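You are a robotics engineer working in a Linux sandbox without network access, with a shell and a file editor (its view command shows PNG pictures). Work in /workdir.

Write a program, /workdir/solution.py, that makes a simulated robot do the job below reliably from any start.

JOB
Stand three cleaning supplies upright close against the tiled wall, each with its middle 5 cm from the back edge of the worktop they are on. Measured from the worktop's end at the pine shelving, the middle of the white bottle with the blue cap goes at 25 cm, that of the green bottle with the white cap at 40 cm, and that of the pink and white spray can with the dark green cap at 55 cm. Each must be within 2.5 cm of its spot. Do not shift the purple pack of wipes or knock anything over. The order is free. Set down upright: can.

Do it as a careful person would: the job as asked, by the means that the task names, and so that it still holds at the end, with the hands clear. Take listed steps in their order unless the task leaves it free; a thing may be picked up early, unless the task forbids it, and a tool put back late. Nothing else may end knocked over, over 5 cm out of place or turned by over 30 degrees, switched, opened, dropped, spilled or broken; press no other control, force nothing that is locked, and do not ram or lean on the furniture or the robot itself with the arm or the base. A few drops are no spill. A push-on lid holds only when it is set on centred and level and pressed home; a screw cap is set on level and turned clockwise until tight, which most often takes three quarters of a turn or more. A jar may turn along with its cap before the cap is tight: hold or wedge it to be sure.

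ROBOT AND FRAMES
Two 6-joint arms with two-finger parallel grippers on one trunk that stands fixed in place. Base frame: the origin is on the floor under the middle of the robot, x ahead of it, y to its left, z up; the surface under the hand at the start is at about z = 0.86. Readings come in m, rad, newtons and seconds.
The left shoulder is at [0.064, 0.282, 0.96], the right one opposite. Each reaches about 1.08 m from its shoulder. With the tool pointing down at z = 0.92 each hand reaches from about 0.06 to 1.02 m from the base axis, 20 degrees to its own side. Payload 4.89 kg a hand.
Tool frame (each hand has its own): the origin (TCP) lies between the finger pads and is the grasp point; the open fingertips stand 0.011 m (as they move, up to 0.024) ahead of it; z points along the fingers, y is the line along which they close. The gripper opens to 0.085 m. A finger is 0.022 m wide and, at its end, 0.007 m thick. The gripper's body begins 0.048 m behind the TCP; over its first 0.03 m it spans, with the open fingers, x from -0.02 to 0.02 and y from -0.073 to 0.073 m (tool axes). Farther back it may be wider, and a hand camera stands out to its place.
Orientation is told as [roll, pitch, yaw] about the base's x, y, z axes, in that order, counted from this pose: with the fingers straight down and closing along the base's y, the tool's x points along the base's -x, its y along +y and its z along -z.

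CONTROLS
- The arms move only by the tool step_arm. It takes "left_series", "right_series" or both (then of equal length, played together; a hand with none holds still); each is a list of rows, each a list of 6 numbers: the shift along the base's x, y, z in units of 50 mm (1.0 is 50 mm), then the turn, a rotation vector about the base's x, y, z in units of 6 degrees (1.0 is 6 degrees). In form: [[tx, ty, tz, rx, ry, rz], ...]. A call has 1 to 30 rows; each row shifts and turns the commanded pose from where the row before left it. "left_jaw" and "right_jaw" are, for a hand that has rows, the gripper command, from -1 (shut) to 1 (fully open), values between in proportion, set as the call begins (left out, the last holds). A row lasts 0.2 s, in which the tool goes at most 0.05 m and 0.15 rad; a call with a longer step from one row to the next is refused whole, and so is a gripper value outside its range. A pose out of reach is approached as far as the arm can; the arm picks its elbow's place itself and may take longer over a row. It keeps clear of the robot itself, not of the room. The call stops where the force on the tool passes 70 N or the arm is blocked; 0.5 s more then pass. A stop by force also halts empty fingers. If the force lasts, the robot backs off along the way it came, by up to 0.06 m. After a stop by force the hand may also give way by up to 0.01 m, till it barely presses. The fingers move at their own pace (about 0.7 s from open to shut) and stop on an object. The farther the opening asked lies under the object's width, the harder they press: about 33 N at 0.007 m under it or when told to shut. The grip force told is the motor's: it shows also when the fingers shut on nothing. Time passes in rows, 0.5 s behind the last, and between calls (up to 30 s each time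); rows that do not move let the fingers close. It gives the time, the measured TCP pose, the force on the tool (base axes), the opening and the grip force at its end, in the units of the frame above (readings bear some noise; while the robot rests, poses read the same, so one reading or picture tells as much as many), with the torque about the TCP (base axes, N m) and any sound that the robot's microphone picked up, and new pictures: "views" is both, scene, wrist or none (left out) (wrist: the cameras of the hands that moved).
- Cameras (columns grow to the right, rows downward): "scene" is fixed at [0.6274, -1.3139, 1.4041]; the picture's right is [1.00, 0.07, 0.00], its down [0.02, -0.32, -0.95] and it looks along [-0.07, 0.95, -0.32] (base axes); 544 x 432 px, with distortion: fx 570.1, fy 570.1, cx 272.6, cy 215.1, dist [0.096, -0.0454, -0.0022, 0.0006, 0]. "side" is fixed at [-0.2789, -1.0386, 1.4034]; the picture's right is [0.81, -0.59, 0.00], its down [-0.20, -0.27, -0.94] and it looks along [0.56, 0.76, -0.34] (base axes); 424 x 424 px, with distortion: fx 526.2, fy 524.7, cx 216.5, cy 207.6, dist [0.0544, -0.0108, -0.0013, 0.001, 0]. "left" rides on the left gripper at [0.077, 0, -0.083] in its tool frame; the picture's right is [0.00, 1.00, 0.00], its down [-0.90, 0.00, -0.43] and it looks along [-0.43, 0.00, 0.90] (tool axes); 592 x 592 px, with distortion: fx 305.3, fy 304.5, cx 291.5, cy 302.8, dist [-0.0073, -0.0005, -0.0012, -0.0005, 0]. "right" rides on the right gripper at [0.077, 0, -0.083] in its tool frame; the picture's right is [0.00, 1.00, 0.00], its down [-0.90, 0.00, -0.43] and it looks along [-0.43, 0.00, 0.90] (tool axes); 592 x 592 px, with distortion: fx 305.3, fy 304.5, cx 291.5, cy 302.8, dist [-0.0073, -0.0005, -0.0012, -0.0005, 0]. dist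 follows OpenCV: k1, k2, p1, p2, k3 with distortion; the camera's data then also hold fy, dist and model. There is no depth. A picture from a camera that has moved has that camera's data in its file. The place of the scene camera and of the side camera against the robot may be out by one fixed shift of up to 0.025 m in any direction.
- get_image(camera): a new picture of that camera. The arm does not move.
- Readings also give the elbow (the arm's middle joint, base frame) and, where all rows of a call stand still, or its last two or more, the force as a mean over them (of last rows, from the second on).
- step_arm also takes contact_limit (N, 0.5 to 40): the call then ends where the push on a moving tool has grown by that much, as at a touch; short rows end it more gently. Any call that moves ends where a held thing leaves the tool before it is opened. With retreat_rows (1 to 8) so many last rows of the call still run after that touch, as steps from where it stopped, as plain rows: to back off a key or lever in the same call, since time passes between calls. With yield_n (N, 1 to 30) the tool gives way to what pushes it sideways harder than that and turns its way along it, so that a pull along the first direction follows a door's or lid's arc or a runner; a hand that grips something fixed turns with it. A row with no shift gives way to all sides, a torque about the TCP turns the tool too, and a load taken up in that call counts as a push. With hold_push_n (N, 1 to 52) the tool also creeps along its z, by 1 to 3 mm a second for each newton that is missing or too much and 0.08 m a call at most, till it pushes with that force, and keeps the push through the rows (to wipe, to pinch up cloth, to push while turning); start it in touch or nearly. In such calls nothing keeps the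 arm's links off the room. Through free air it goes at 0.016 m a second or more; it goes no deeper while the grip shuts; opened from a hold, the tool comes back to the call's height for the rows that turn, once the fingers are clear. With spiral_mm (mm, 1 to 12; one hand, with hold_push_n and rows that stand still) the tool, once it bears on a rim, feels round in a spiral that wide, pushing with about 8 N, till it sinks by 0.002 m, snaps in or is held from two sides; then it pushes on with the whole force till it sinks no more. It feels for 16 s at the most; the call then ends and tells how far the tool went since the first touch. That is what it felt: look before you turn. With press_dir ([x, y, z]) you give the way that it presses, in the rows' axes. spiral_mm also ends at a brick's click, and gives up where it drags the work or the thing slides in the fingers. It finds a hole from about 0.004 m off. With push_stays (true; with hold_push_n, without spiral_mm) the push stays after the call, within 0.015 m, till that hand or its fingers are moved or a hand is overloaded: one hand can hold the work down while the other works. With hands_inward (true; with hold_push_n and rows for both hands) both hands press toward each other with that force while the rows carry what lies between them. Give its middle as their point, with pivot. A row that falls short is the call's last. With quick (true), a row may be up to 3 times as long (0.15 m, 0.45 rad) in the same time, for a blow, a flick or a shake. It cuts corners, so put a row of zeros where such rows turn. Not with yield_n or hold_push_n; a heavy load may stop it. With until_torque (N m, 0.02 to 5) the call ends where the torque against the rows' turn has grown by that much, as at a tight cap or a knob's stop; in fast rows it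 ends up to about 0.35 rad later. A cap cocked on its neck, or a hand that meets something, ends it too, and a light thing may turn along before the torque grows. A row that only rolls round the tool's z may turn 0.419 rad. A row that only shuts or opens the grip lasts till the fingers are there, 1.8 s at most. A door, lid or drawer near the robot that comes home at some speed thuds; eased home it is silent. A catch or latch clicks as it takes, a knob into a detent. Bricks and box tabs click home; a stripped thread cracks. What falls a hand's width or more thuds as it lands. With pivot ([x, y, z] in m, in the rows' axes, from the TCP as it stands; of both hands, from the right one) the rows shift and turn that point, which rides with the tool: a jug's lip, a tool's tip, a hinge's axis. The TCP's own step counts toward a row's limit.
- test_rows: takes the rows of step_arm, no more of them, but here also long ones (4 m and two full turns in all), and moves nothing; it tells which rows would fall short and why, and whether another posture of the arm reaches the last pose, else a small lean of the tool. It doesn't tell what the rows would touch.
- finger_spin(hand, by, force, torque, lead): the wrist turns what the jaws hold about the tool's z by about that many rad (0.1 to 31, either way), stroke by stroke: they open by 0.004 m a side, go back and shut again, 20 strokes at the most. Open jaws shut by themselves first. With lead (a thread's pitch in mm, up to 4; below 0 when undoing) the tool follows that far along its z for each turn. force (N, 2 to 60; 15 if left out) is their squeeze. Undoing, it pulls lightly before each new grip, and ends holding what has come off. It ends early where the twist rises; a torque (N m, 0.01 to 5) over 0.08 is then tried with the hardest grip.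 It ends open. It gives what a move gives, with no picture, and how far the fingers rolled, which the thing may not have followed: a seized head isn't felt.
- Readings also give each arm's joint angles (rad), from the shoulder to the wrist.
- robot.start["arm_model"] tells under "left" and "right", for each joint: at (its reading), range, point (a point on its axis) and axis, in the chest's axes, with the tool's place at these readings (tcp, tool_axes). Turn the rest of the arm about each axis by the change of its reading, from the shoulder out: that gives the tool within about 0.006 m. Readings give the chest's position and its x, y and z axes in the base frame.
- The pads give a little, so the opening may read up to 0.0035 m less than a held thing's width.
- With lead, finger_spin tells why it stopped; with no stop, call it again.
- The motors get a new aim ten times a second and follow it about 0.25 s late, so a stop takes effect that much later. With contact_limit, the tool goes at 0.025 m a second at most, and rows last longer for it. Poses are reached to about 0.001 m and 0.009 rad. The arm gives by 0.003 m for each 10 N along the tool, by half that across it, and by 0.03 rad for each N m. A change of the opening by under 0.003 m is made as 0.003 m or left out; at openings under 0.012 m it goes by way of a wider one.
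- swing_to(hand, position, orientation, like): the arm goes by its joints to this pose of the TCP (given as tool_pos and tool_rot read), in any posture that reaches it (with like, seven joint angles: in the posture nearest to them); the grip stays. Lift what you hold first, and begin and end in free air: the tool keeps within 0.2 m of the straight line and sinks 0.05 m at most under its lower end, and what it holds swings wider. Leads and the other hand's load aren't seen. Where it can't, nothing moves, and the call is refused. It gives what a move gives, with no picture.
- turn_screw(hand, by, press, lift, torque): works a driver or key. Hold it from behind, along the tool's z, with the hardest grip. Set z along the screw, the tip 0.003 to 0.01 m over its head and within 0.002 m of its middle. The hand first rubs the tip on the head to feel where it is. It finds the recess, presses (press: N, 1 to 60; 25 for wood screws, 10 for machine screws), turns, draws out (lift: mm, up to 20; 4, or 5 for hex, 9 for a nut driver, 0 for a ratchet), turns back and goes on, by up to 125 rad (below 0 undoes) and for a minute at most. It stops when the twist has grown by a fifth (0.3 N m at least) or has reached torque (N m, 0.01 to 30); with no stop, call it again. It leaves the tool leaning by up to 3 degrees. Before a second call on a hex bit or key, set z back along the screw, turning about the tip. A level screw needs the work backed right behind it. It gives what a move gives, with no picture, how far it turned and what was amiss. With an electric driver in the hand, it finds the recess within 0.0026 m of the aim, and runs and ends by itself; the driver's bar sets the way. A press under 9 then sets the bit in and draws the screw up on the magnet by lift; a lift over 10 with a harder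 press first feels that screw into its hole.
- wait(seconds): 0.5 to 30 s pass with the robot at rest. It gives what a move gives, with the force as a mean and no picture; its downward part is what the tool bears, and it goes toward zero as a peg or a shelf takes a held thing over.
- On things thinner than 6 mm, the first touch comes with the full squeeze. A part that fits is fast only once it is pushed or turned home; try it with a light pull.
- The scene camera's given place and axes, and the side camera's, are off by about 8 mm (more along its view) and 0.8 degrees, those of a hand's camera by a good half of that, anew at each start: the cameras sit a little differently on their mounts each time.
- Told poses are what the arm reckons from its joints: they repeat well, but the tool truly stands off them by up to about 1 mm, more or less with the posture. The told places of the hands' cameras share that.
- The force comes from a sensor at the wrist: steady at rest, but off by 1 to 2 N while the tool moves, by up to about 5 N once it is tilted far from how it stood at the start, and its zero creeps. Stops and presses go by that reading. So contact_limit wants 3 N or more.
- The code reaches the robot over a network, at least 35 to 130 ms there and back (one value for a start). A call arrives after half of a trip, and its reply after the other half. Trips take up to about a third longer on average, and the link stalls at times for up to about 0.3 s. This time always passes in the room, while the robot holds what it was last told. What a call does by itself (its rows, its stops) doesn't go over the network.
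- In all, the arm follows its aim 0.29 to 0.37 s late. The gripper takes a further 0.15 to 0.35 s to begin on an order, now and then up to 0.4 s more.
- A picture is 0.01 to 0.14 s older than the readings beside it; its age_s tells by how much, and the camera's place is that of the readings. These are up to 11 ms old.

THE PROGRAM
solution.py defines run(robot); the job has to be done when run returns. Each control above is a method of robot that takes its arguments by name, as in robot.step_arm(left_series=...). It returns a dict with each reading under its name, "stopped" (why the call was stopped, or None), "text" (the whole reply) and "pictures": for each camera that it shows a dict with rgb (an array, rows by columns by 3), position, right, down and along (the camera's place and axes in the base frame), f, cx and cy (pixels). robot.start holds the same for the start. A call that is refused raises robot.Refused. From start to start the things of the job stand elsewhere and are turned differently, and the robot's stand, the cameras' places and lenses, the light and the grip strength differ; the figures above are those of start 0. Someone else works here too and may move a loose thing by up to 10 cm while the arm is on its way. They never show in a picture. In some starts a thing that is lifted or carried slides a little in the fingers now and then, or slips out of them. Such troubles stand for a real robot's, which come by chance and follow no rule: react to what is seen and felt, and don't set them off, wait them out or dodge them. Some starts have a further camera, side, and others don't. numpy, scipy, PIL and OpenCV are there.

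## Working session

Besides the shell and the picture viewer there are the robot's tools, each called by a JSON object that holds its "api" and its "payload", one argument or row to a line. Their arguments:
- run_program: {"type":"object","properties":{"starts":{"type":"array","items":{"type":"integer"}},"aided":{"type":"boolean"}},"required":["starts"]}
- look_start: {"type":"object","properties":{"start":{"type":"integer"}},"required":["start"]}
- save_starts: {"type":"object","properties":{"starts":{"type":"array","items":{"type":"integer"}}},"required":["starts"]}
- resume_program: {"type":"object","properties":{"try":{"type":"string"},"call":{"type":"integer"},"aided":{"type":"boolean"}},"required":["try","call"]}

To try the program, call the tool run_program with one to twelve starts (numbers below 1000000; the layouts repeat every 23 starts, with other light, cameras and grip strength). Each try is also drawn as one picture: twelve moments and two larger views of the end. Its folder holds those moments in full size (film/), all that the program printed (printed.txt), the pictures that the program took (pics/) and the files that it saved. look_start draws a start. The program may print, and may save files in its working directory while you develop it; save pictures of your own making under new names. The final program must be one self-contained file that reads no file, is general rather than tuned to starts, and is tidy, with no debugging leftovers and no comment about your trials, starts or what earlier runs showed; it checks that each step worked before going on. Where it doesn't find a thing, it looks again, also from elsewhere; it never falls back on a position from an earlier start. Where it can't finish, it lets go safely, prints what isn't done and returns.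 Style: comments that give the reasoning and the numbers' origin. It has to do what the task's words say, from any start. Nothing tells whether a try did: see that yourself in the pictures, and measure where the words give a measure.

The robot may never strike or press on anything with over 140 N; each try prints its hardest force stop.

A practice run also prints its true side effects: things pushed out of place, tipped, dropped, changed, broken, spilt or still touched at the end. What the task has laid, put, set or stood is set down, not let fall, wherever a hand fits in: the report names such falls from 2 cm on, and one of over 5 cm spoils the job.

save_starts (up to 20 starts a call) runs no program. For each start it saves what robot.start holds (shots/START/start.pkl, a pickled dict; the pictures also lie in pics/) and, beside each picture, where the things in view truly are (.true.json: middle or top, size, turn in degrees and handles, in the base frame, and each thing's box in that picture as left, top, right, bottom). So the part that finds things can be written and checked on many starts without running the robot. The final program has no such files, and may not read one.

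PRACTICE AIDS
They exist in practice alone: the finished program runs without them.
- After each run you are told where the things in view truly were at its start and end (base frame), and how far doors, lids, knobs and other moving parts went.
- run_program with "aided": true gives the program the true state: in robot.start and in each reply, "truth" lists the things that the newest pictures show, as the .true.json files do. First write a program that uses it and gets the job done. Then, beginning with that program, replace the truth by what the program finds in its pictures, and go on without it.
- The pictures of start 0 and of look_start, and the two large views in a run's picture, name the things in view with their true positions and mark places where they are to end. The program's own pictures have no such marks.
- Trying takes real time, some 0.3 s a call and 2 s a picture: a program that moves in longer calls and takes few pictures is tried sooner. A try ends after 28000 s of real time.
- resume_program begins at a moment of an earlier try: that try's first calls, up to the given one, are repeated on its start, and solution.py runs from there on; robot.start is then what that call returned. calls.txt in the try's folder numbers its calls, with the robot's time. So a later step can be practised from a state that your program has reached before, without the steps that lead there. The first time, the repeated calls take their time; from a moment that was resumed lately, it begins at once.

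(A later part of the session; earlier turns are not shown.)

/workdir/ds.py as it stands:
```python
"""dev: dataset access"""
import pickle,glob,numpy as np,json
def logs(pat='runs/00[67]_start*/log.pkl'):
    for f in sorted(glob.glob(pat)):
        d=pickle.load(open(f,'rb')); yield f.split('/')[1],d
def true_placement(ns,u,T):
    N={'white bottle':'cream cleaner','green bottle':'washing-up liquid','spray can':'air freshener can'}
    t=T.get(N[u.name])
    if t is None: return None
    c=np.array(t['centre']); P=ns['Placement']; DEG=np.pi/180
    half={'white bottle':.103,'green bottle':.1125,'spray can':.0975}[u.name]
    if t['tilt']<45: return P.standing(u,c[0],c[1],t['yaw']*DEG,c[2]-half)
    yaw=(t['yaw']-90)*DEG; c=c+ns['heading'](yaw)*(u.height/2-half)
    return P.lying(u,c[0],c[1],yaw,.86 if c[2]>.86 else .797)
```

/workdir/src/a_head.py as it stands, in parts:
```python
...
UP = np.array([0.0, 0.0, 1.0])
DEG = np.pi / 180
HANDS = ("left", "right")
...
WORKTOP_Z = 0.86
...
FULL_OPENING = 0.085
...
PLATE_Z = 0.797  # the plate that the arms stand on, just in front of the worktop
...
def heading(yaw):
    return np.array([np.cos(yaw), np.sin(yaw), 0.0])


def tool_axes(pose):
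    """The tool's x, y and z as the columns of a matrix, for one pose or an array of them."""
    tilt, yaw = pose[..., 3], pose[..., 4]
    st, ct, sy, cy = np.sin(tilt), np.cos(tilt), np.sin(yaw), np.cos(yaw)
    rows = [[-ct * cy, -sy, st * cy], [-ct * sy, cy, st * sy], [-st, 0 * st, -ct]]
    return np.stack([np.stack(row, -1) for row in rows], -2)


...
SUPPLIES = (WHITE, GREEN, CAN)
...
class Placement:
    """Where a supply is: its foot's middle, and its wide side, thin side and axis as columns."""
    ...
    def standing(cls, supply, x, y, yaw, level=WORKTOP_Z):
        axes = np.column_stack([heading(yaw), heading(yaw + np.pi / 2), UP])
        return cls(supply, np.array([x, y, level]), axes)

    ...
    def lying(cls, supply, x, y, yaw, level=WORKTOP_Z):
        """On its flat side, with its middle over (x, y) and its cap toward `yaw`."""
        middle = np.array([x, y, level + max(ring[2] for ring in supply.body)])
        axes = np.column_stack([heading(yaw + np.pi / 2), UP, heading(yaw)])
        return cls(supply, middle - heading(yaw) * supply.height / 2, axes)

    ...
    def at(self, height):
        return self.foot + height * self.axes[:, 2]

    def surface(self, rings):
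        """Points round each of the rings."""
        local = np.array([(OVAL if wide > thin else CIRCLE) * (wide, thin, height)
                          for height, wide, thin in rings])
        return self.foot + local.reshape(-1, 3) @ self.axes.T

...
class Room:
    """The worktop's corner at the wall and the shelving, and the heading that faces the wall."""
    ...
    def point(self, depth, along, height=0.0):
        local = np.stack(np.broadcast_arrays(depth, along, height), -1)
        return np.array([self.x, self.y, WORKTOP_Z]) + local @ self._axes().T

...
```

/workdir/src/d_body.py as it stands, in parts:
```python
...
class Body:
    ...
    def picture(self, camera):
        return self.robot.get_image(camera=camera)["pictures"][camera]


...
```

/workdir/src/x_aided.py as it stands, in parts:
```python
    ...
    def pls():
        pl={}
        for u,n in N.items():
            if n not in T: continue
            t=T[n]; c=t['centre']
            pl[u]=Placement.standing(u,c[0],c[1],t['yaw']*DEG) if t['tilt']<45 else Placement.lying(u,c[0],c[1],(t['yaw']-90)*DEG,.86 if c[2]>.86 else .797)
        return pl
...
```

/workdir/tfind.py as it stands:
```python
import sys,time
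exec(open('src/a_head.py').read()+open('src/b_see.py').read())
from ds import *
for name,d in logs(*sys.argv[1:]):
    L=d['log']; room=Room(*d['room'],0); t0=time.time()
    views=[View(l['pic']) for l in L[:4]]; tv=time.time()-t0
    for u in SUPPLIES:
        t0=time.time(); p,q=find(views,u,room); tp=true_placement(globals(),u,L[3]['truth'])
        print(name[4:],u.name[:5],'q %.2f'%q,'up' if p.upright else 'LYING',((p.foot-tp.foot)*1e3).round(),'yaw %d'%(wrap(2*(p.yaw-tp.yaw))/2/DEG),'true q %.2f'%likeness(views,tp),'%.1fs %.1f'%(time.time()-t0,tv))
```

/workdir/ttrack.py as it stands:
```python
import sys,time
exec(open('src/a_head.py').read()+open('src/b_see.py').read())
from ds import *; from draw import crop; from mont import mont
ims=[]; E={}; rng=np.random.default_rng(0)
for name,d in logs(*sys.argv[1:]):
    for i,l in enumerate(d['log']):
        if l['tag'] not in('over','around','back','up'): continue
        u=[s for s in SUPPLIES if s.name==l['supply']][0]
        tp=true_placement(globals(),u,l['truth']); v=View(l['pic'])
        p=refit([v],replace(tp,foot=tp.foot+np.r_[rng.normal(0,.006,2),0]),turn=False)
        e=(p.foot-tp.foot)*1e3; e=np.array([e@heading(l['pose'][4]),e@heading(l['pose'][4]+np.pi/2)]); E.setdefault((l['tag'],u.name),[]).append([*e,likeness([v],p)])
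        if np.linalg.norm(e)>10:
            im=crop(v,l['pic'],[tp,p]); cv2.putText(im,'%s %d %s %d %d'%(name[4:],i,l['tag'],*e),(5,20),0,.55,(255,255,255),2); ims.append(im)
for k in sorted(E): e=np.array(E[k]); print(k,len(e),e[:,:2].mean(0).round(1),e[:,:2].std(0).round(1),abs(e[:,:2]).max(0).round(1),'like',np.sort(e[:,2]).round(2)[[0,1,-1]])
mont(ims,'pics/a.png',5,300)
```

View /workdir/pics/a.png

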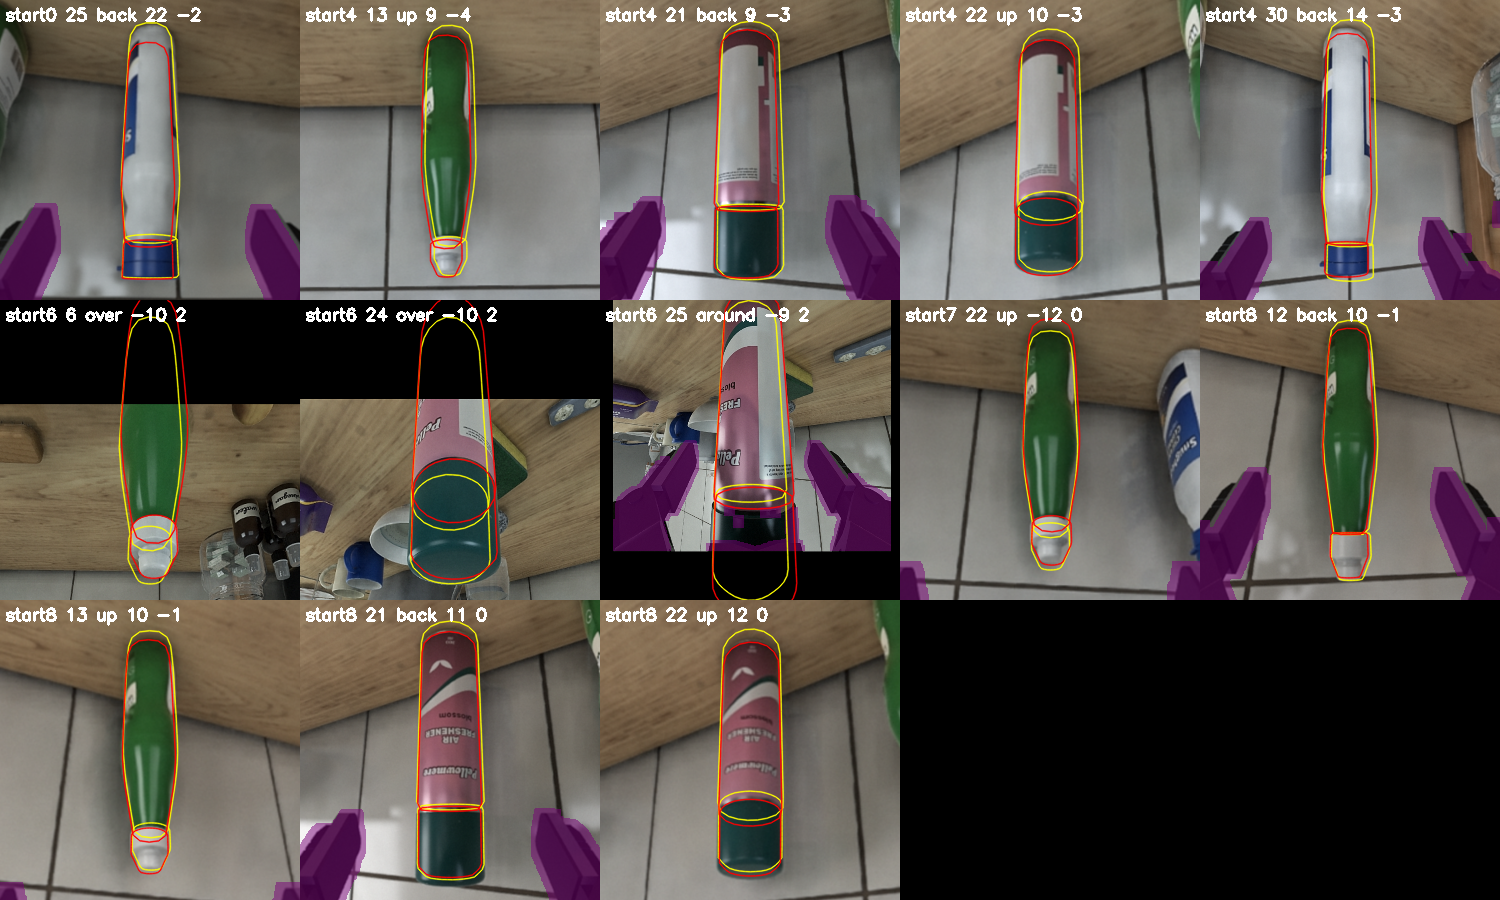

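```bash
cd /workdir && cat > tfing.py <<'EOF'
from ds import *; import cv2; from mont import mont
ims=[]
for name,d in logs():
    for l in d['log'][:2]+d['log'][2:3]:
        im=l['pic']['rgb'][:,:,::-1]
        a=np.hstack([im[325:445,120:220],im[325:445,365:465]]); a=np.clip(a*1.5,0,255).astype('u1'); ims.append(cv2.resize(a,None,fx=2.5,fy=2.5,interpolation=cv2.INTER_CUBIC))
ims=ims[:15]
cv2.imwrite('pics/a.png',np.vstack([np.hstack(ims[i:i+3]) for i in range(0,15,3)]))
EOF
python3 tfing.py
```

```text
(no output)
```

View /workdir/pics/a.png

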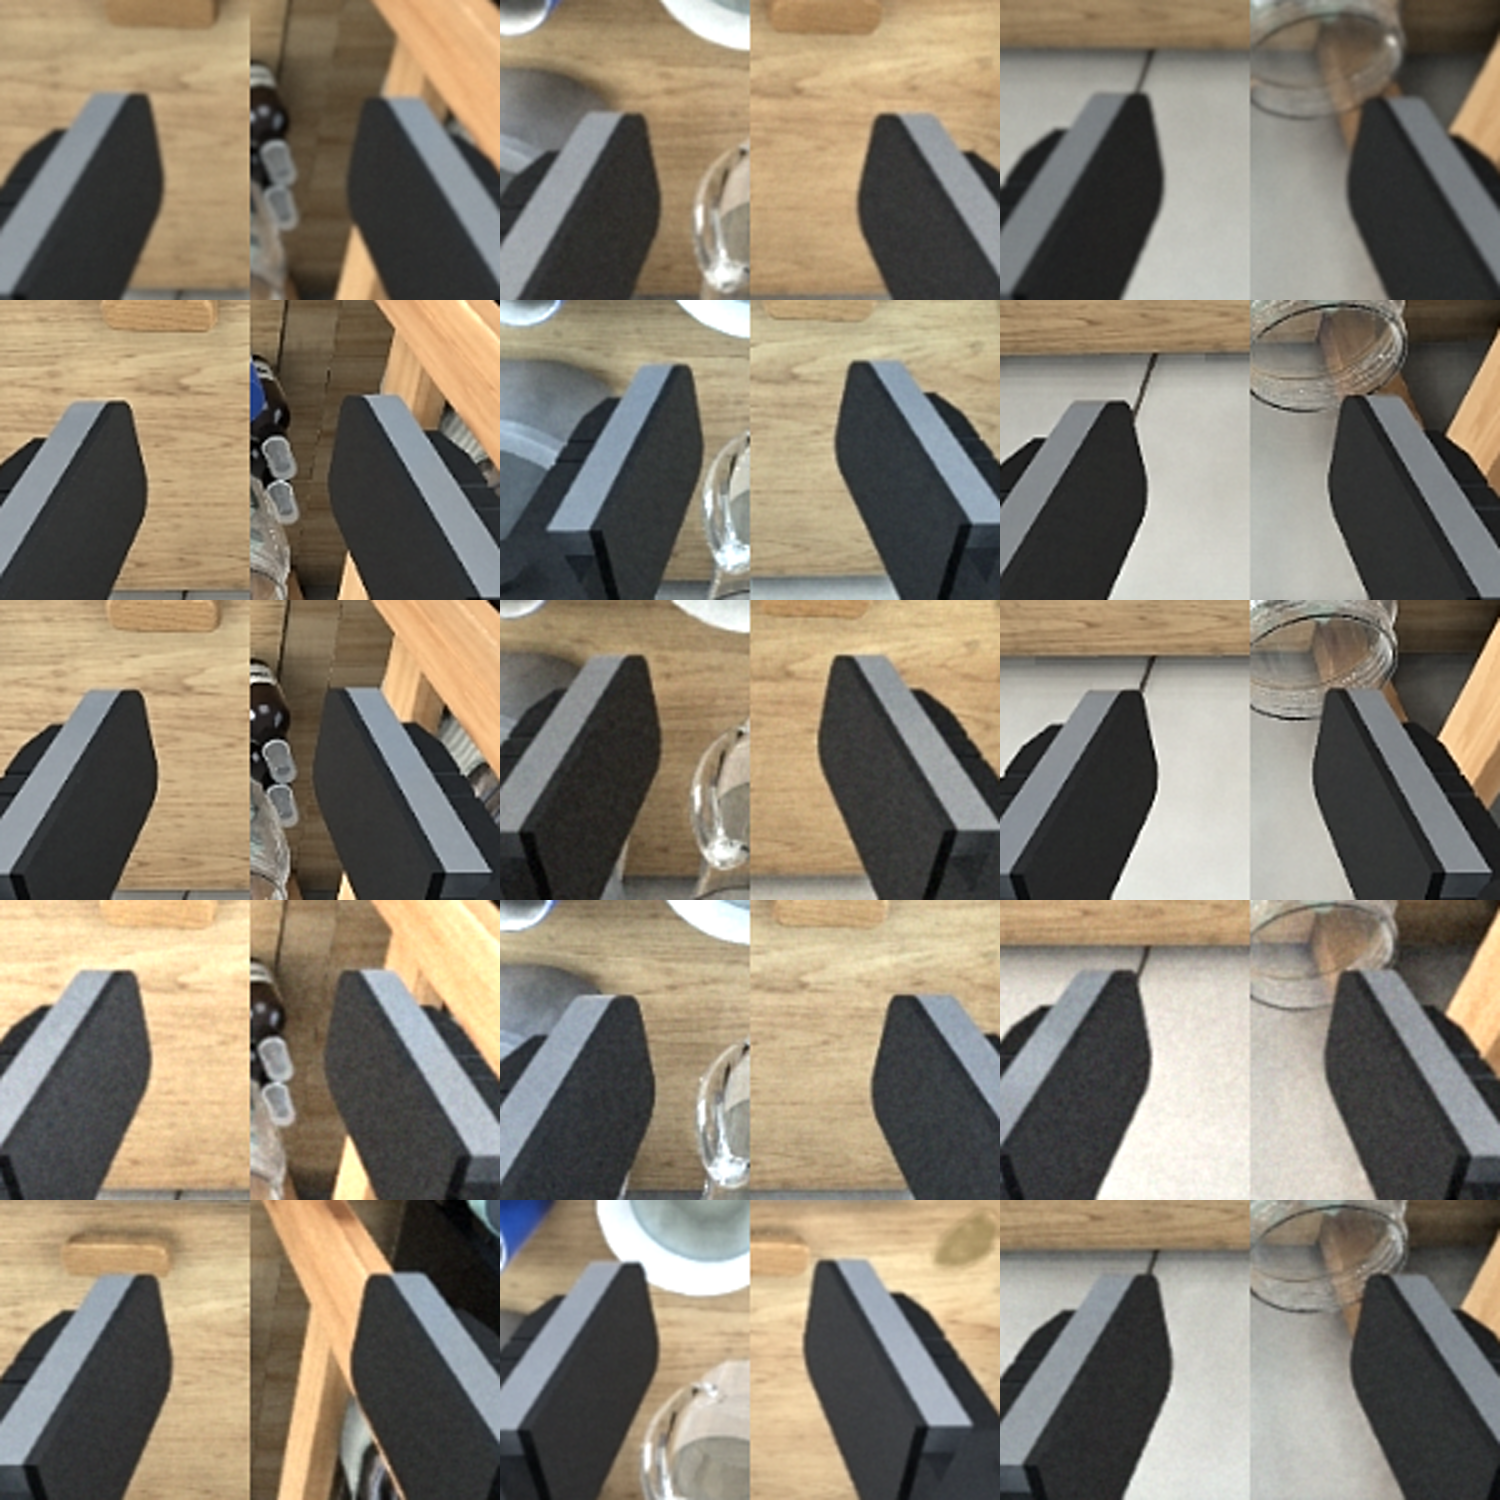

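```bash
cd /workdir && cat > src/b_see.py <<'EOF'


# ---------------------------------------------------------------------------------------------
# Seeing
# ---------------------------------------------------------------------------------------------

# The worktop's colour under neutral light. It fills much of every picture, so scaling a picture
# to it takes out the camera's brightness and colour cast.
WOOD_RGB = np.array([0.53, 0.455, 0.353], np.float32)
# (hue, its half range in degrees, least saturation), from the histograms of such pictures
HUES = {"green": (117, 20, 0.22), "teal": (183, 14, 0.25), "blue": (223, 10, 0.30),
        "pink": (346, 22, 0.16), "wood": (35, 14, 0.17)}
WHITE_WEIGHT = 0.65  # less than a colour's, so that a coloured part stands out against the tiles
FINGERS_ROW = 0.56  # the gripper shows only below this share of a picture's height
# The corners of an open finger's black pad in the tool's frame: 22 mm wide, with a rounded end.
PAD = np.array([(side * x, FULL_OPENING / 2 + y, z) for side in (-1, 1) for y in (0, 0.0017)
                for x, z in ((0.011, -0.026), (0.011, 0.006), (0.0095, 0.0095), (0.006, 0.011))])


def ramp(value, zero, one):
    return np.clip((value - zero) / (one - zero), 0, 1)


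def colour_maps(picture):
    """How much each pixel is of each colour and of each supply's colours; NaN where the black
    gripper hides the room. "dark" alone covers the gripper too."""
    rgb = cv2.GaussianBlur(np.asarray(picture["rgb"], np.float32), (0, 0), 0.7) + 1
    red, green, blue = np.moveaxis(rgb, -1, 0)
    wooden = (red > 50) & (abs(green / red - 0.87) < 0.11) & (abs(blue / red - 0.63) < 0.18)
    rgb *= WOOD_RGB / np.median(rgb[wooden], axis=0) if wooden.mean() > 0.01 else 1 / 255
    hue, saturation, value = np.moveaxis(cv2.cvtColor(rgb, cv2.COLOR_RGB2HSV), -1, 0)
    maps = {"white": ramp(saturation, 0.24, 0.12) * ramp(value, 0.22, 0.32), "light": np.log(value)}
    for name, (middle, half, least) in HUES.items():
        maps[name] = (ramp(abs((hue - middle + 180) % 360 - 180), half + 10, half)
                      * ramp(saturation, least - 0.06, least + 0.06) * ramp(value, 0.08, 0.13))
    for supply in SUPPLIES:
        maps[supply] = np.minimum(sum(map(maps.get, supply.colours)) + WHITE_WEIGHT * maps["white"], 1)
    black = ((value < 0.25) & (saturation < 0.3)).astype(np.uint8)
    black[:int(FINGERS_ROW * len(black))] = 0
    hidden = cv2.dilate(cv2.morphologyEx(black, cv2.MORPH_OPEN, np.ones((9, 9))), np.ones((15, 15)))
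    for image in maps.values():
        image[hidden > 0] = np.nan
    return maps | {"dark": ramp(value, 0.45, 0.15)}


@dataclass(frozen=True, eq=False)
class View:
    """A hand camera's picture, with the camera's place, its axes as columns, and its lens."""
    maps: dict
    position: np.ndarray
    axes: np.ndarray
    focal: np.ndarray
    centre: np.ndarray
    distortion: np.ndarray

    @classmethod
    def of(cls, picture):
        return cls(colour_maps(picture), np.array(picture["position"]),
                   np.column_stack([picture[key] for key in ("right", "down", "along")]),
                   np.array([picture["f"], picture.get("fy", picture["f"])]),
                   np.array([picture["cx"], picture["cy"]]), np.array(picture.get("dist", np.zeros(5))))

    def remounted(self, right, down, along, roll):
        """The same picture from a camera that sits by so much off its told place."""
        return replace(self, position=self.position + self.axes @ (right, down, along),
                       axes=self.axes @ Rotation.from_rotvec(roll * UP).as_matrix())

    def project(self, points):
        local = (points - self.position) @ self.axes
        flat = np.clip(local[..., :2] / np.maximum(local[..., 2:], 1e-3), -3, 3)
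        k1, k2, p1, p2, _ = self.distortion
        square = np.minimum((flat ** 2).sum(-1, keepdims=True), 2.5)  # the lens model ends with the picture
        bent = flat * (1 + k1 * square + k2 * square ** 2 + 2 * flat @ [[p2], [p1]]) + square * [p2, p1]
        return (bent * self.focal + self.centre).astype(np.float32)

    def cast(self, pixel, z):
        """Where a pixel's ray meets the level z, but for the slight distortion."""
        ray = self.axes @ np.r_[(pixel - self.centre) / self.focal, 1]
        return self.position + ray * (z - self.position[2]) / min(ray[2], -1e-3)

    def sample(self, name, pixels):
        """A map's values at a grid of pixels, NaN outside the picture."""
        return cv2.remap(self.maps[name], pixels.astype(np.float32), None, cv2.INTER_LINEAR,
                         borderValue=np.nan)

    def outline(self, corners, count=48):
        """Pixels evenly round the picture of a convex solid, and the outward normals there."""
        hull = cv2.convexHull(self.project(corners))[:, 0]
        edges = np.roll(hull, -1, axis=0) - hull
        lengths = np.hypot(*edges.T) + 1e-6
        ends = np.cumsum(lengths)
        stations = (np.arange(count) + 0.5) / count * ends[-1]
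        edge = np.searchsorted(ends, stations)
        ways = edges[edge] / lengths[edge, None]
        return hull[edge] + ways * (stations - ends[edge] + lengths[edge])[:, None], ways[:, ::-1] * [1, -1]

    def contrast(self, name, corners, reach):
        """By how much a map is higher inside a solid's outline than outside, looking `reach` to
        both sides. Hidden parts count as no contrast."""
        points, normals = self.outline(corners)
        width = max(reach * self.focal[0] / np.linalg.norm(corners.mean(axis=0) - self.position), 2)
        offsets = np.array([-1, -0.6, -0.25, 0.25, 0.6, 1]) * width
        values = self.sample(name, points[:, None] + offsets[:, None] * normals[:, None])
        return np.nansum(values @ np.repeat([1 / 3, -1 / 3], 3)) / len(points)

    def filling(self, name, corners):
        """The shares of a solid's picture that are of a map's colour and that are in sight."""
        points, _ = self.outline(corners)
        middle = points.mean(axis=0)
        values = self.sample(name, middle + np.array([[0.3], [0.6], [0.8]]) * (points - middle)[:, None])
        return np.mean(values > WHITE_WEIGHT / 2), np.isfinite(values).mean()


def fit(score, start, units, reaches):
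    """The numbers near `start` that make score(numbers, reach) greatest, from coarse to fine.
    `units` are steps in the numbers that each move an outline by about 0.01 m."""
    numbers, units = np.array(start, float), np.array(units)
    for reach in reaches:
        simplex = numbers / units + np.vstack([0 * units, np.eye(len(units))]) * reach / 0.01
        options = {"initial_simplex": simplex, "xatol": 10 * reach, "fatol": 1, "maxfev": 60 * len(units)}
        numbers = units * minimize(lambda x: -score(x * units, reach), simplex[0],
                                   method="Nelder-Mead", options=options).x
    return numbers


def find_mount(views, tools):
    """How a camera sits off its told place, from where its pictures show the open fingers' pads.
    `tools` are the TCP and the tool's axes at each picture."""
    def score(mount, reach):
        return sum(view.remounted(*mount).contrast("dark", tcp + PAD * (1, side, 1) @ axes.T, reach)
                   for view, (tcp, axes) in zip(views, tools) for side in (-1, 1))

    shifts = itertools.product((-0.006, -0.002, 0.002, 0.006), repeat=3)  # the mounts' told play
    start = max(((*shift, 0) for shift in shifts), key=lambda mount: score(mount, 0.004))
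    return fit(score, start, [0.01, 0.01, 0.025, 10 * DEG], (0.003, 0.0015, 0.0008))


def parts(placement):
    """For the body and the cap: the name of its map, its corners, and its share of the outline."""
    supply = placement.supply
    return [(supply, placement.surface(supply.body), 0.65),
            (supply.cap_colour, placement.surface(supply.cap), 0.35)]


def agreement(views, placement, reach):
    return sum(share * view.contrast(name, corners, reach)
               for name, corners, share in parts(placement) for view in views)


def likeness(views, placement):
    """From 0 to 1: how well the pictures bear out that the supply is there, where it is in sight."""
    coloured, in_sight, shares = np.transpose([
        (*np.sum([view.filling(name, corners) for view in views], axis=0), share)
        for name, corners, share in parts(placement)])
    if in_sight[0] < 0.2:
        return 0.0
    fillings = (coloured + 0.1) / (in_sight + 0.1)  # a cap that is out of sight doesn't count
    return agreement(views, placement, 0.007) / (in_sight @ shares) * np.sqrt(fillings.prod())


def refit(views, placement, turn=True):
    """The placement, moved on its surface to where the pictures show it."""
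    supply = placement.supply
    kind = Placement.standing if placement.upright else Placement.lying
    middle = placement.at(supply.height / 2)
    level = WORKTOP_Z if middle[2] > WORKTOP_Z else PLATE_Z
    build = lambda x, y, yaw=placement.yaw: kind(supply, x, y, yaw, level)
    count = 3 if turn and not (placement.upright and supply.is_round) else 2
    units = [0.01, 0.01, (30 if placement.upright else 8) * DEG]
    return build(*fit(lambda numbers, reach: agreement(views, build(*numbers), reach),
                      [*middle[:2], placement.yaw][:count], units[:count], (0.012, 0.005, 0.002)))


def guesses(view, supply, room):
    """Placements that would explain a patch of the supply's telltale colour."""
    colour, height = supply.telltale
    _, _, stats, centres = cv2.connectedComponentsWithStats((view.maps[colour] > 0.5).astype(np.uint8))
    for patch in np.argsort(-stats[1:, cv2.CC_STAT_AREA])[:8] + 1:
        if stats[patch, cv2.CC_STAT_AREA] < 40:
            break
        found = []
        for lower, turn in itertools.product((0, 0.03, -0.03), (0, 45, 90, 135)):
            x, y, _ = view.cast(centres[patch], WORKTOP_Z + height - lower)
            found.append(Placement.standing(supply, x, y, room.yaw + turn * DEG))
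        for level, yaw in itertools.product((WORKTOP_Z, PLATE_Z), np.arange(0, 360, 15) * DEG):
            x, y, _ = view.cast(centres[patch], level + 0.025) + (supply.height / 2 - height) * heading(yaw)
            found.append(Placement.lying(supply, x, y, yaw, level))
        yield from filter(room.bears, found)


def find(views, supply, room):
    """The supply's most likely placement and its likeness."""
    ranked = sorted((guess for view in views for guess in guesses(view, supply, room)),
                    key=lambda guess: -agreement(views, guess, 0.015))
    # The best few of both kinds, since a standing and a lying supply can look alike from one place.
    picked = [g for g in ranked if g.upright][:4] + [g for g in ranked if not g.upright][:4]
    fitted = filter(room.bears, (refit(views, guess) for guess in picked))
    merit = lambda p: max(agreement(views, p, 0.004), 0) * likeness(views, p)
    best = max(fitted, key=merit, default=None)
    return best, likeness(views, best) if best else 0.0
EOF
cat > draw.py <<'EOF'
import cv2,numpy as np
def outl(view,pl): return [view.outline(pl.surface(r))[0] for r in (pl.supply.body,pl.supply.cap)]
def crop(view,pic,pls,size=300,margin=25):
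    pts=np.vstack(outl(view,pls[0])); c=(pts.min(0)+pts.max(0))/2; r=min(max((pts.max(0)-pts.min(0)).max()/2+margin,40),320)
    c=np.clip(c,0,592); k=size/2/r; M=np.array([[k,0,size/2-k*c[0]],[0,k,size/2-k*c[1]]])
    im=cv2.warpAffine(pic['rgb'][:,:,::-1],M,(size,size),flags=cv2.INTER_CUBIC)
    hid=cv2.warpAffine(np.isnan(view.maps['white']).astype('u1'),M,(size,size))>0; im[hid]=im[hid]//2+np.array([60,0,60],'u1')
    for pl,col in zip(pls,[(0,255,255),(0,0,255),(255,255,0)]):
        if pl is None: continue
        for p in outl(view,pl):
            q=np.clip(p@M[:,:2].T+M[:,2],-5000,5000); cv2.polylines(im,[(q*8).astype('i4')],True,col,1,cv2.LINE_AA,3)
    return im
EOF
cat > tmount.py <<'EOF'
import sys,time
exec(open('src/a_head.py').read()+open('src/b_see.py').read())
from ds import *; from mont import mont
ims=[];M=[]
for name,d in logs():
    for h in HANDS:
        ls=[l for l in d['log'][:6] if l['hand']==h]; vs=[View.of(l['pic']) for l in ls]; ts=[(l['pose'][:3],tool_axes(l['pose'])) for l in ls]
        t0=time.time(); m=find_mount(vs[:2],ts[:2]); dt=time.time()-t0; M.append(m)
        print(name[4:],h[0],(m*[1e3,1e3,1e3,57.3]).round(1),[(find_mount([v],[t])*[1e3,1e3,1e3,57.3]).round(1) for v,t in zip(vs,ts)],'%.1fs'%dt)
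        im=cv2.resize(np.clip(ls[1]['pic']['rgb'][:,:,::-1]*1.5,0,255).astype('u1'),None,fx=3,fy=3,interpolation=cv2.INTER_CUBIC); v=vs[1].remounted(*m)
        for s in(-1,1): cv2.polylines(im,[((v.outline(ts[1][0]+PAD*(1,s,1)@ts[1][1].T,200)[0]*3+1)*8).astype('i4')],True,(0,255,255),1,cv2.LINE_AA,3)
        ims.append(np.hstack([im[325*3:490*3,100*3:210*3],im[325*3:490*3,375*3:485*3]]))
print((np.mean(M,0)*[1e3,1e3,1e3,57.3]).round(2),(np.std(M,0)*[1e3,1e3,1e3,57.3]).round(2))
cv2.imwrite('pics/a.png',np.vstack([np.hstack(ims[i:i+2]) for i in(2,4)]))
EOF
python3 tmount.py
```

```text
start0 l [-1.3 -1.3  3.  -0.5] [array([-1.1, -1.6,  2.8, -0.6]), array([-1.4, -1.1,  3.1, -0.5]), array([-1. , -1.2,  2.8, -0.6])] 0.1s
start0 r [-2.7 -4.1  4.9 -0. ] [array([-2.3, -4.4,  5.1,  0.2]), array([-2.9, -3.9,  5.1, -0.1]), array([-2.3, -4.3,  5.1,  0.1])] 0.1s
start1 l [ 1.9 -1.8  2.3  0.5] [array([ 1.9, -1.8,  2.1,  0.6]), array([ 2. , -1.7,  2.6,  0.5]), array([ 1.9, -1.8,  2.4,  0.4])] 0.1s
start1 r [-2.2  1.6 -9.5  0.5] [array([-2.2,  1.6, -9.7,  0.6]), array([-2.3,  1.8, -9.4,  0.5]), array([-2.4,  1.6, -9.8,  0.6])] 0.1s
start10 l [ 2.2 -1.7 -3.4 -0.1] [array([ 2.4, -1.7, -3.4, -0.1]), array([ 2.1, -1.7, -3.4, -0.1]), array([ 2.2, -1.7, -3.1, -0. ])] 0.1s
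start10 r [ 0.5  2.6 -3.9  0.1] [array([ 0.7,  2.6, -4.1,  0.1]), array([ 0.3,  2.7, -3.8,  0. ]), array([ 0.4,  2.6, -3.8,  0.5])] 0.1s
start2 l [1.8 2.4 0.5 0.1] [array([ 1.7,  2.1,  0.4, -0. ]), array([ 1.6,  2.7,  0.7, -0.1]), array([ 1.6,  2.1,  0.6, -0.1])] 0.1s
start2 r [-1.8 -0.8  8.9  0.1] [array([-1.8, -1. ,  8.5,  0.1]), array([-1.9, -0.6,  9. ,  0.1]), array([-1.7, -0.6,  9. ,  0.5])] 0.1s
start4 l [-1.6  1.8  2.   0. ] [array([-1.5,  1.9,  1.8,  0.2]), array([-1.8,  1.7,  2.1, -0.1]), array([-1.6,  1.8,  2.1,  0. ])] 0.1s
start4 r [ 2.7  1.9 -6.5  0.3] [array([ 2.8,  1.6, -6.8,  0.4]), array([ 2.7,  2.1, -6.1,  0.4]), array([ 2.9,  1.8, -7. ,  0.2])] 0.1s
start5 l [ 3.3 -3.4  3.3  0. ] [array([ 3.2, -3.5,  3. ,  0. ]), array([ 3.3, -3.4,  3.6, -0. ]), array([ 3.4, -3.6,  3.6,  0.3])] 0.1s
start5 r [ 0.9 -0.7 -0.3  0.4] [array([ 0.9, -1. , -0.3,  0.4]), array([ 1. , -0.6, -0.2,  0.4]), array([ 1. , -1.1, -0.6,  0.4])] 0.1s
start6 l [3.6 3.9 5.6 0.1] [array([3.4, 3.8, 5.6, 0. ]), array([3.7, 4.1, 5.7, 0. ]), array([ 3.5,  3.7,  5.8, -0.2])] 0.1s
start6 r [-2.4  2.  12.2 -0. ] [array([-2.6,  2. , 12.5, -0.1]), array([0.6, 3.9, 7.9, 2.7]), array([-2.2,  1.6, 12.3,  0.1])] 0.1s
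start7 l [-1.6 -2.2  8.3  0.6] [array([-1.7, -2.3,  8.3,  0.5]), array([-1.8, -2.3,  8.5,  0.6]), array([-1.2, -2.1,  8.4,  0.9])] 0.1s
start7 r [ 1.3  4.  -3.5  0. ] [array([ 1.4,  4.1, -3.4,  0.1]), array([ 1.2,  4. , -3.6, -0. ]), array([ 1.5,  3.9, -3.9,  0.1])] 0.1s
start8 l [-5.4 -0.1  1.4 -0.2] [array([-5.4, -0.4,  1.3, -0.1]), array([-5.5,  0. ,  1.6, -0.4]), array([-5. ,  0.1,  1.8, -0. ])] 0.1s
start8 r [ 0.8 -3.7 -2.4 -0.3] [array([ 1.1, -3.9, -2.6, -0.1]), array([ 0.6, -3.5, -2.2, -0.4]), array([ 1.3, -3.4, -2.4,  0.2])] 0.1s
[0.   0.02 1.27 0.1 ] [2.4  2.51 5.43 0.27]
```

View /workdir/pics/a.png

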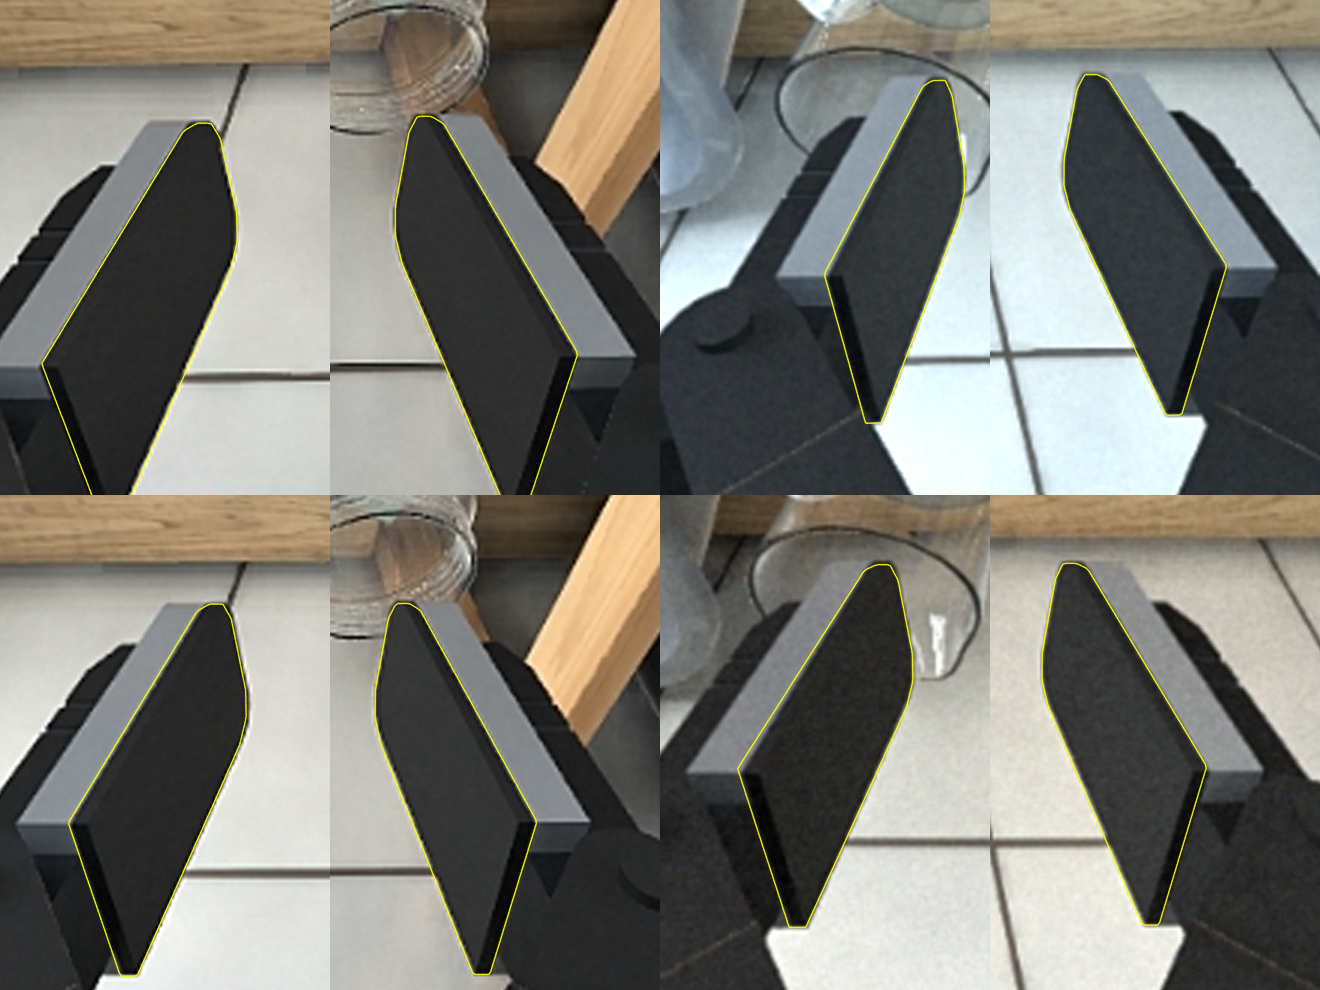

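```bash
cd /workdir && python3 - <<'EOF'
s=open('src/b_see.py').read()
s=s.replace("""    shifts = itertools.product((-0.006, -0.002, 0.002, 0.006), repeat=3)  # the mounts' told play
    start = max(((*shift, 0) for shift in shifts), key=lambda mount: score(mount, 0.004))
""","""    play = np.linspace(-0.007, 0.007, 5)  # the mounts are told to be off by 5 mm, more along the view
    start = max(itertools.product(play, play, 2 * play, [0]), key=lambda mount: score(mount, 0.004))
""")
open('src/b_see.py','w').write(s)
s=open('ds.py').read()
s+='''
def calibrated(ns,d):
    """views of a log, with the mounts found from its first pictures"""
    M={}
    for h in ('left','right'):
        ls=[l for l in d['log'][:4] if l['hand']==h]
        M[h]=ns['find_mount']([ns['View'].of(l['pic']) for l in ls],[(l['pose'][:3],ns['tool_axes'](l['pose'])) for l in ls])
    return lambda l: ns['View'].of(l['pic']).remounted(*M[l['hand']])
'''
open('ds.py','w').write(s)
s=open('ttrack.py').read()
s=s.replace("    for i,l in enumerate","    V=calibrated(globals(),d)\n    for i,l in enumerate").replace("v=View(l['pic'])","v=V(l)").replace("norm(e)>10","norm(e)>5")
open('ttrack.py','w').write(s)
s=open('tfind.py').read()
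s=s.replace("views=[View(l['pic']) for l in L[:4]]","V=calibrated(globals(),d); views=[V(l) for l in L[:4]]")
open('tfind.py','w').write(s)
EOF
python3 ttrack.py; python3 tfind.py
```

```text
('around', 'green bottle') 9 [ 1.  -0.1] [1.2 0.4] [3.8 0.9] like [0.33 0.37 0.55]
('around', 'spray can') 9 [2.6 0.1] [1.2 0.5] [4.5 0.8] like [0.27 0.31 0.45]
('around', 'white bottle') 9 [1.5 0. ] [1.  0.4] [3.9 0.7] like [0.33 0.34 0.52]
('back', 'green bottle') 9 [ 2.3 -0.2] [2.3 1.2] [6.  1.9] like [0.28 0.29 0.35]
('back', 'spray can') 8 [ 4.2 -0.2] [2.2 0.8] [7.3 1.3] like [0.38 0.39 0.54]
('back', 'white bottle') 7 [ 2.3 -0.9] [1.2 0.7] [3.6 1.7] like [0.43 0.44 0.48]
('over', 'green bottle') 9 [-2.   0.3] [1.1 0.4] [3.6 0.9] like [0.6  0.68 0.78]
('over', 'spray can') 9 [0.4 0. ] [1.  0.7] [2.  1.2] like [0.63 0.65 0.73]
('over', 'white bottle') 9 [ 1.  -0.1] [1.6 0.4] [4.3 0.8] like [0.6  0.61 0.74]
('up', 'green bottle') 9 [0.6 0.2] [4.  1.2] [8.1 2.3] like [0.29 0.3  0.36]
('up', 'spray can') 8 [ 3.3 -0.2] [3.2 0.9] [7.6 2.1] like [0.52 0.53 0.62]
('up', 'white bottle') 7 [ 2.6 -1. ] [2.2 0.7] [5.9 2.1] like [0.47 0.49 0.53]
start0 white q 0.63 up [-0. -1.  0.] yaw -1 true q 0.62 0.9s 0.5
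start0 green q 0.65 up [-0. -1.  1.] yaw -5 true q 0.65 1.0s 0.5
start0 spray q 0.58 up [ 0. -1.  1.] yaw -22 true q 0.57 0.6s 0.5
start1 white q 0.55 up [-2.  0.  0.] yaw -1 true q 0.50 0.9s 0.5
start1 green q 0.73 up [-2.  0.  1.] yaw -5 true q 0.69 0.9s 0.5
start1 spray q 0.61 up [-1. -1.  1.] yaw 47 true q 0.55 0.6s 0.5
start10 white q 0.62 up [2. 0. 0.] yaw 2 true q 0.59 0.8s 0.5
start10 green q 0.50 up [-3. -1.  1.] yaw 7 true q 0.44 0.9s 0.5
start10 spray q 0.45 up [-3. -0.  1.] yaw -74 true q 0.47 0.6s 0.5
start2 white q 0.60 up [ 0. -0.  0.] yaw 0 true q 0.59 0.7s 0.4
start2 green q 0.57 up [-2.  1.  1.] yaw 3 true q 0.52 1.0s 0.4
start2 spray q 0.51 up [-3.  2.  1.] yaw -25 true q 0.45 0.5s 0.4
start4 white q 0.67 up [ 3. -1.  0.] yaw 0 true q 0.56 0.9s 0.4
start4 green q 0.69 up [ 2. -0.  1.] yaw -6 true q 0.61 0.9s 0.4
start4 spray q 0.59 up [ 2. -3.  1.] yaw 63 true q 0.46 0.5s 0.4
start5 white q 0.48 up [ 0. -1.  0.] yaw -2 true q 0.46 0.8s 0.5
start5 green q 0.10 LYING [ 239. -452.   25.] yaw 89 true q 0.59 0.8s 0.5
start5 spray q 0.49 up [ 0. -0.  1.] yaw -71 true q 0.49 0.5s 0.5
start6 white q 0.68 up [-1.  1.  0.] yaw -1 true q 0.65 0.8s 0.4
start6 green q 0.70 up [-1. -0.  1.] yaw -2 true q 0.71 0.9s 0.4
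start6 spray q 0.52 up [-2. -2.  1.] yaw 63 true q 0.45 0.6s 0.4
start7 white q 0.59 up [-2. -2.  0.] yaw 0 true q 0.50 0.8s 0.4
start7 green q 0.60 up [-2. -0.  1.] yaw 14 true q 0.51 0.9s 0.4
start7 spray q 0.38 up [1. 3. 1.] yaw -79 true q 0.41 0.6s 0.4
start8 white q 0.55 up [-1.  1.  0.] yaw 0 true q 0.53 0.8s 0.5
start8 green q 0.61 up [-1.  1.  1.] yaw 7 true q 0.60 1.0s 0.5
start8 spray q 0.70 up [ 6. -1.  1.] yaw 51 true q 0.35 0.5s 0.5
```

View /workdir/pics/a.png

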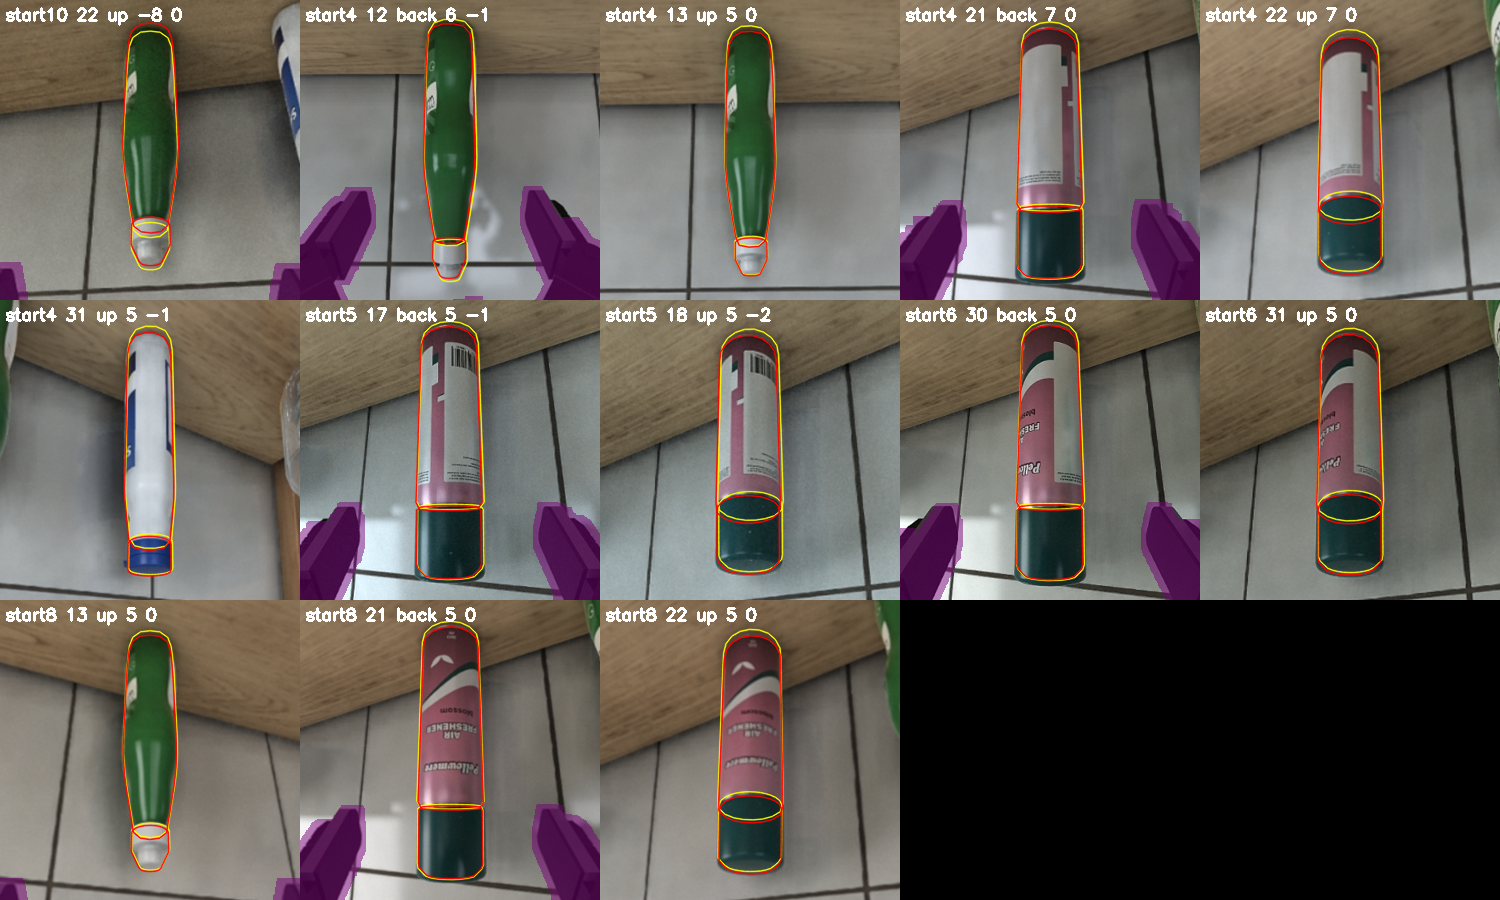

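```bash
cd /workdir && cat > tortho.py <<'EOF'
import sys,time
exec(open('src/a_head.py').read()+open('src/b_see.py').read())
from ds import *
rows=[]
for name,d in logs():
    V=calibrated(globals(),d); room=Room(*d['room'],0); r=[]
    for i in (0,2):
        l=d['log'][i]; v=V(l)
        D,A=np.meshgrid(np.arange(-.05,.85,.002),np.arange(-.12,.2,.002),indexing='ij')
        px=v.project(room.point(D,A)); im=cv2.remap(l['pic']['rgb'][:,:,::-1],px,None,cv2.INTER_CUBIC); im=np.clip(im*1.4,0,255).astype('u1')
        im[::25,60]=(0,0,255); im[25,::10]=(0,0,255); r.append(im)
    rows.append(np.hstack(r))
rows.append(rows[0]*0)
cv2.imwrite('pics/a.png',np.vstack([np.hstack(rows[:5]),np.hstack(rows[5:10])]))
EOF
python3 tortho.py
```

```text
(no output)
```

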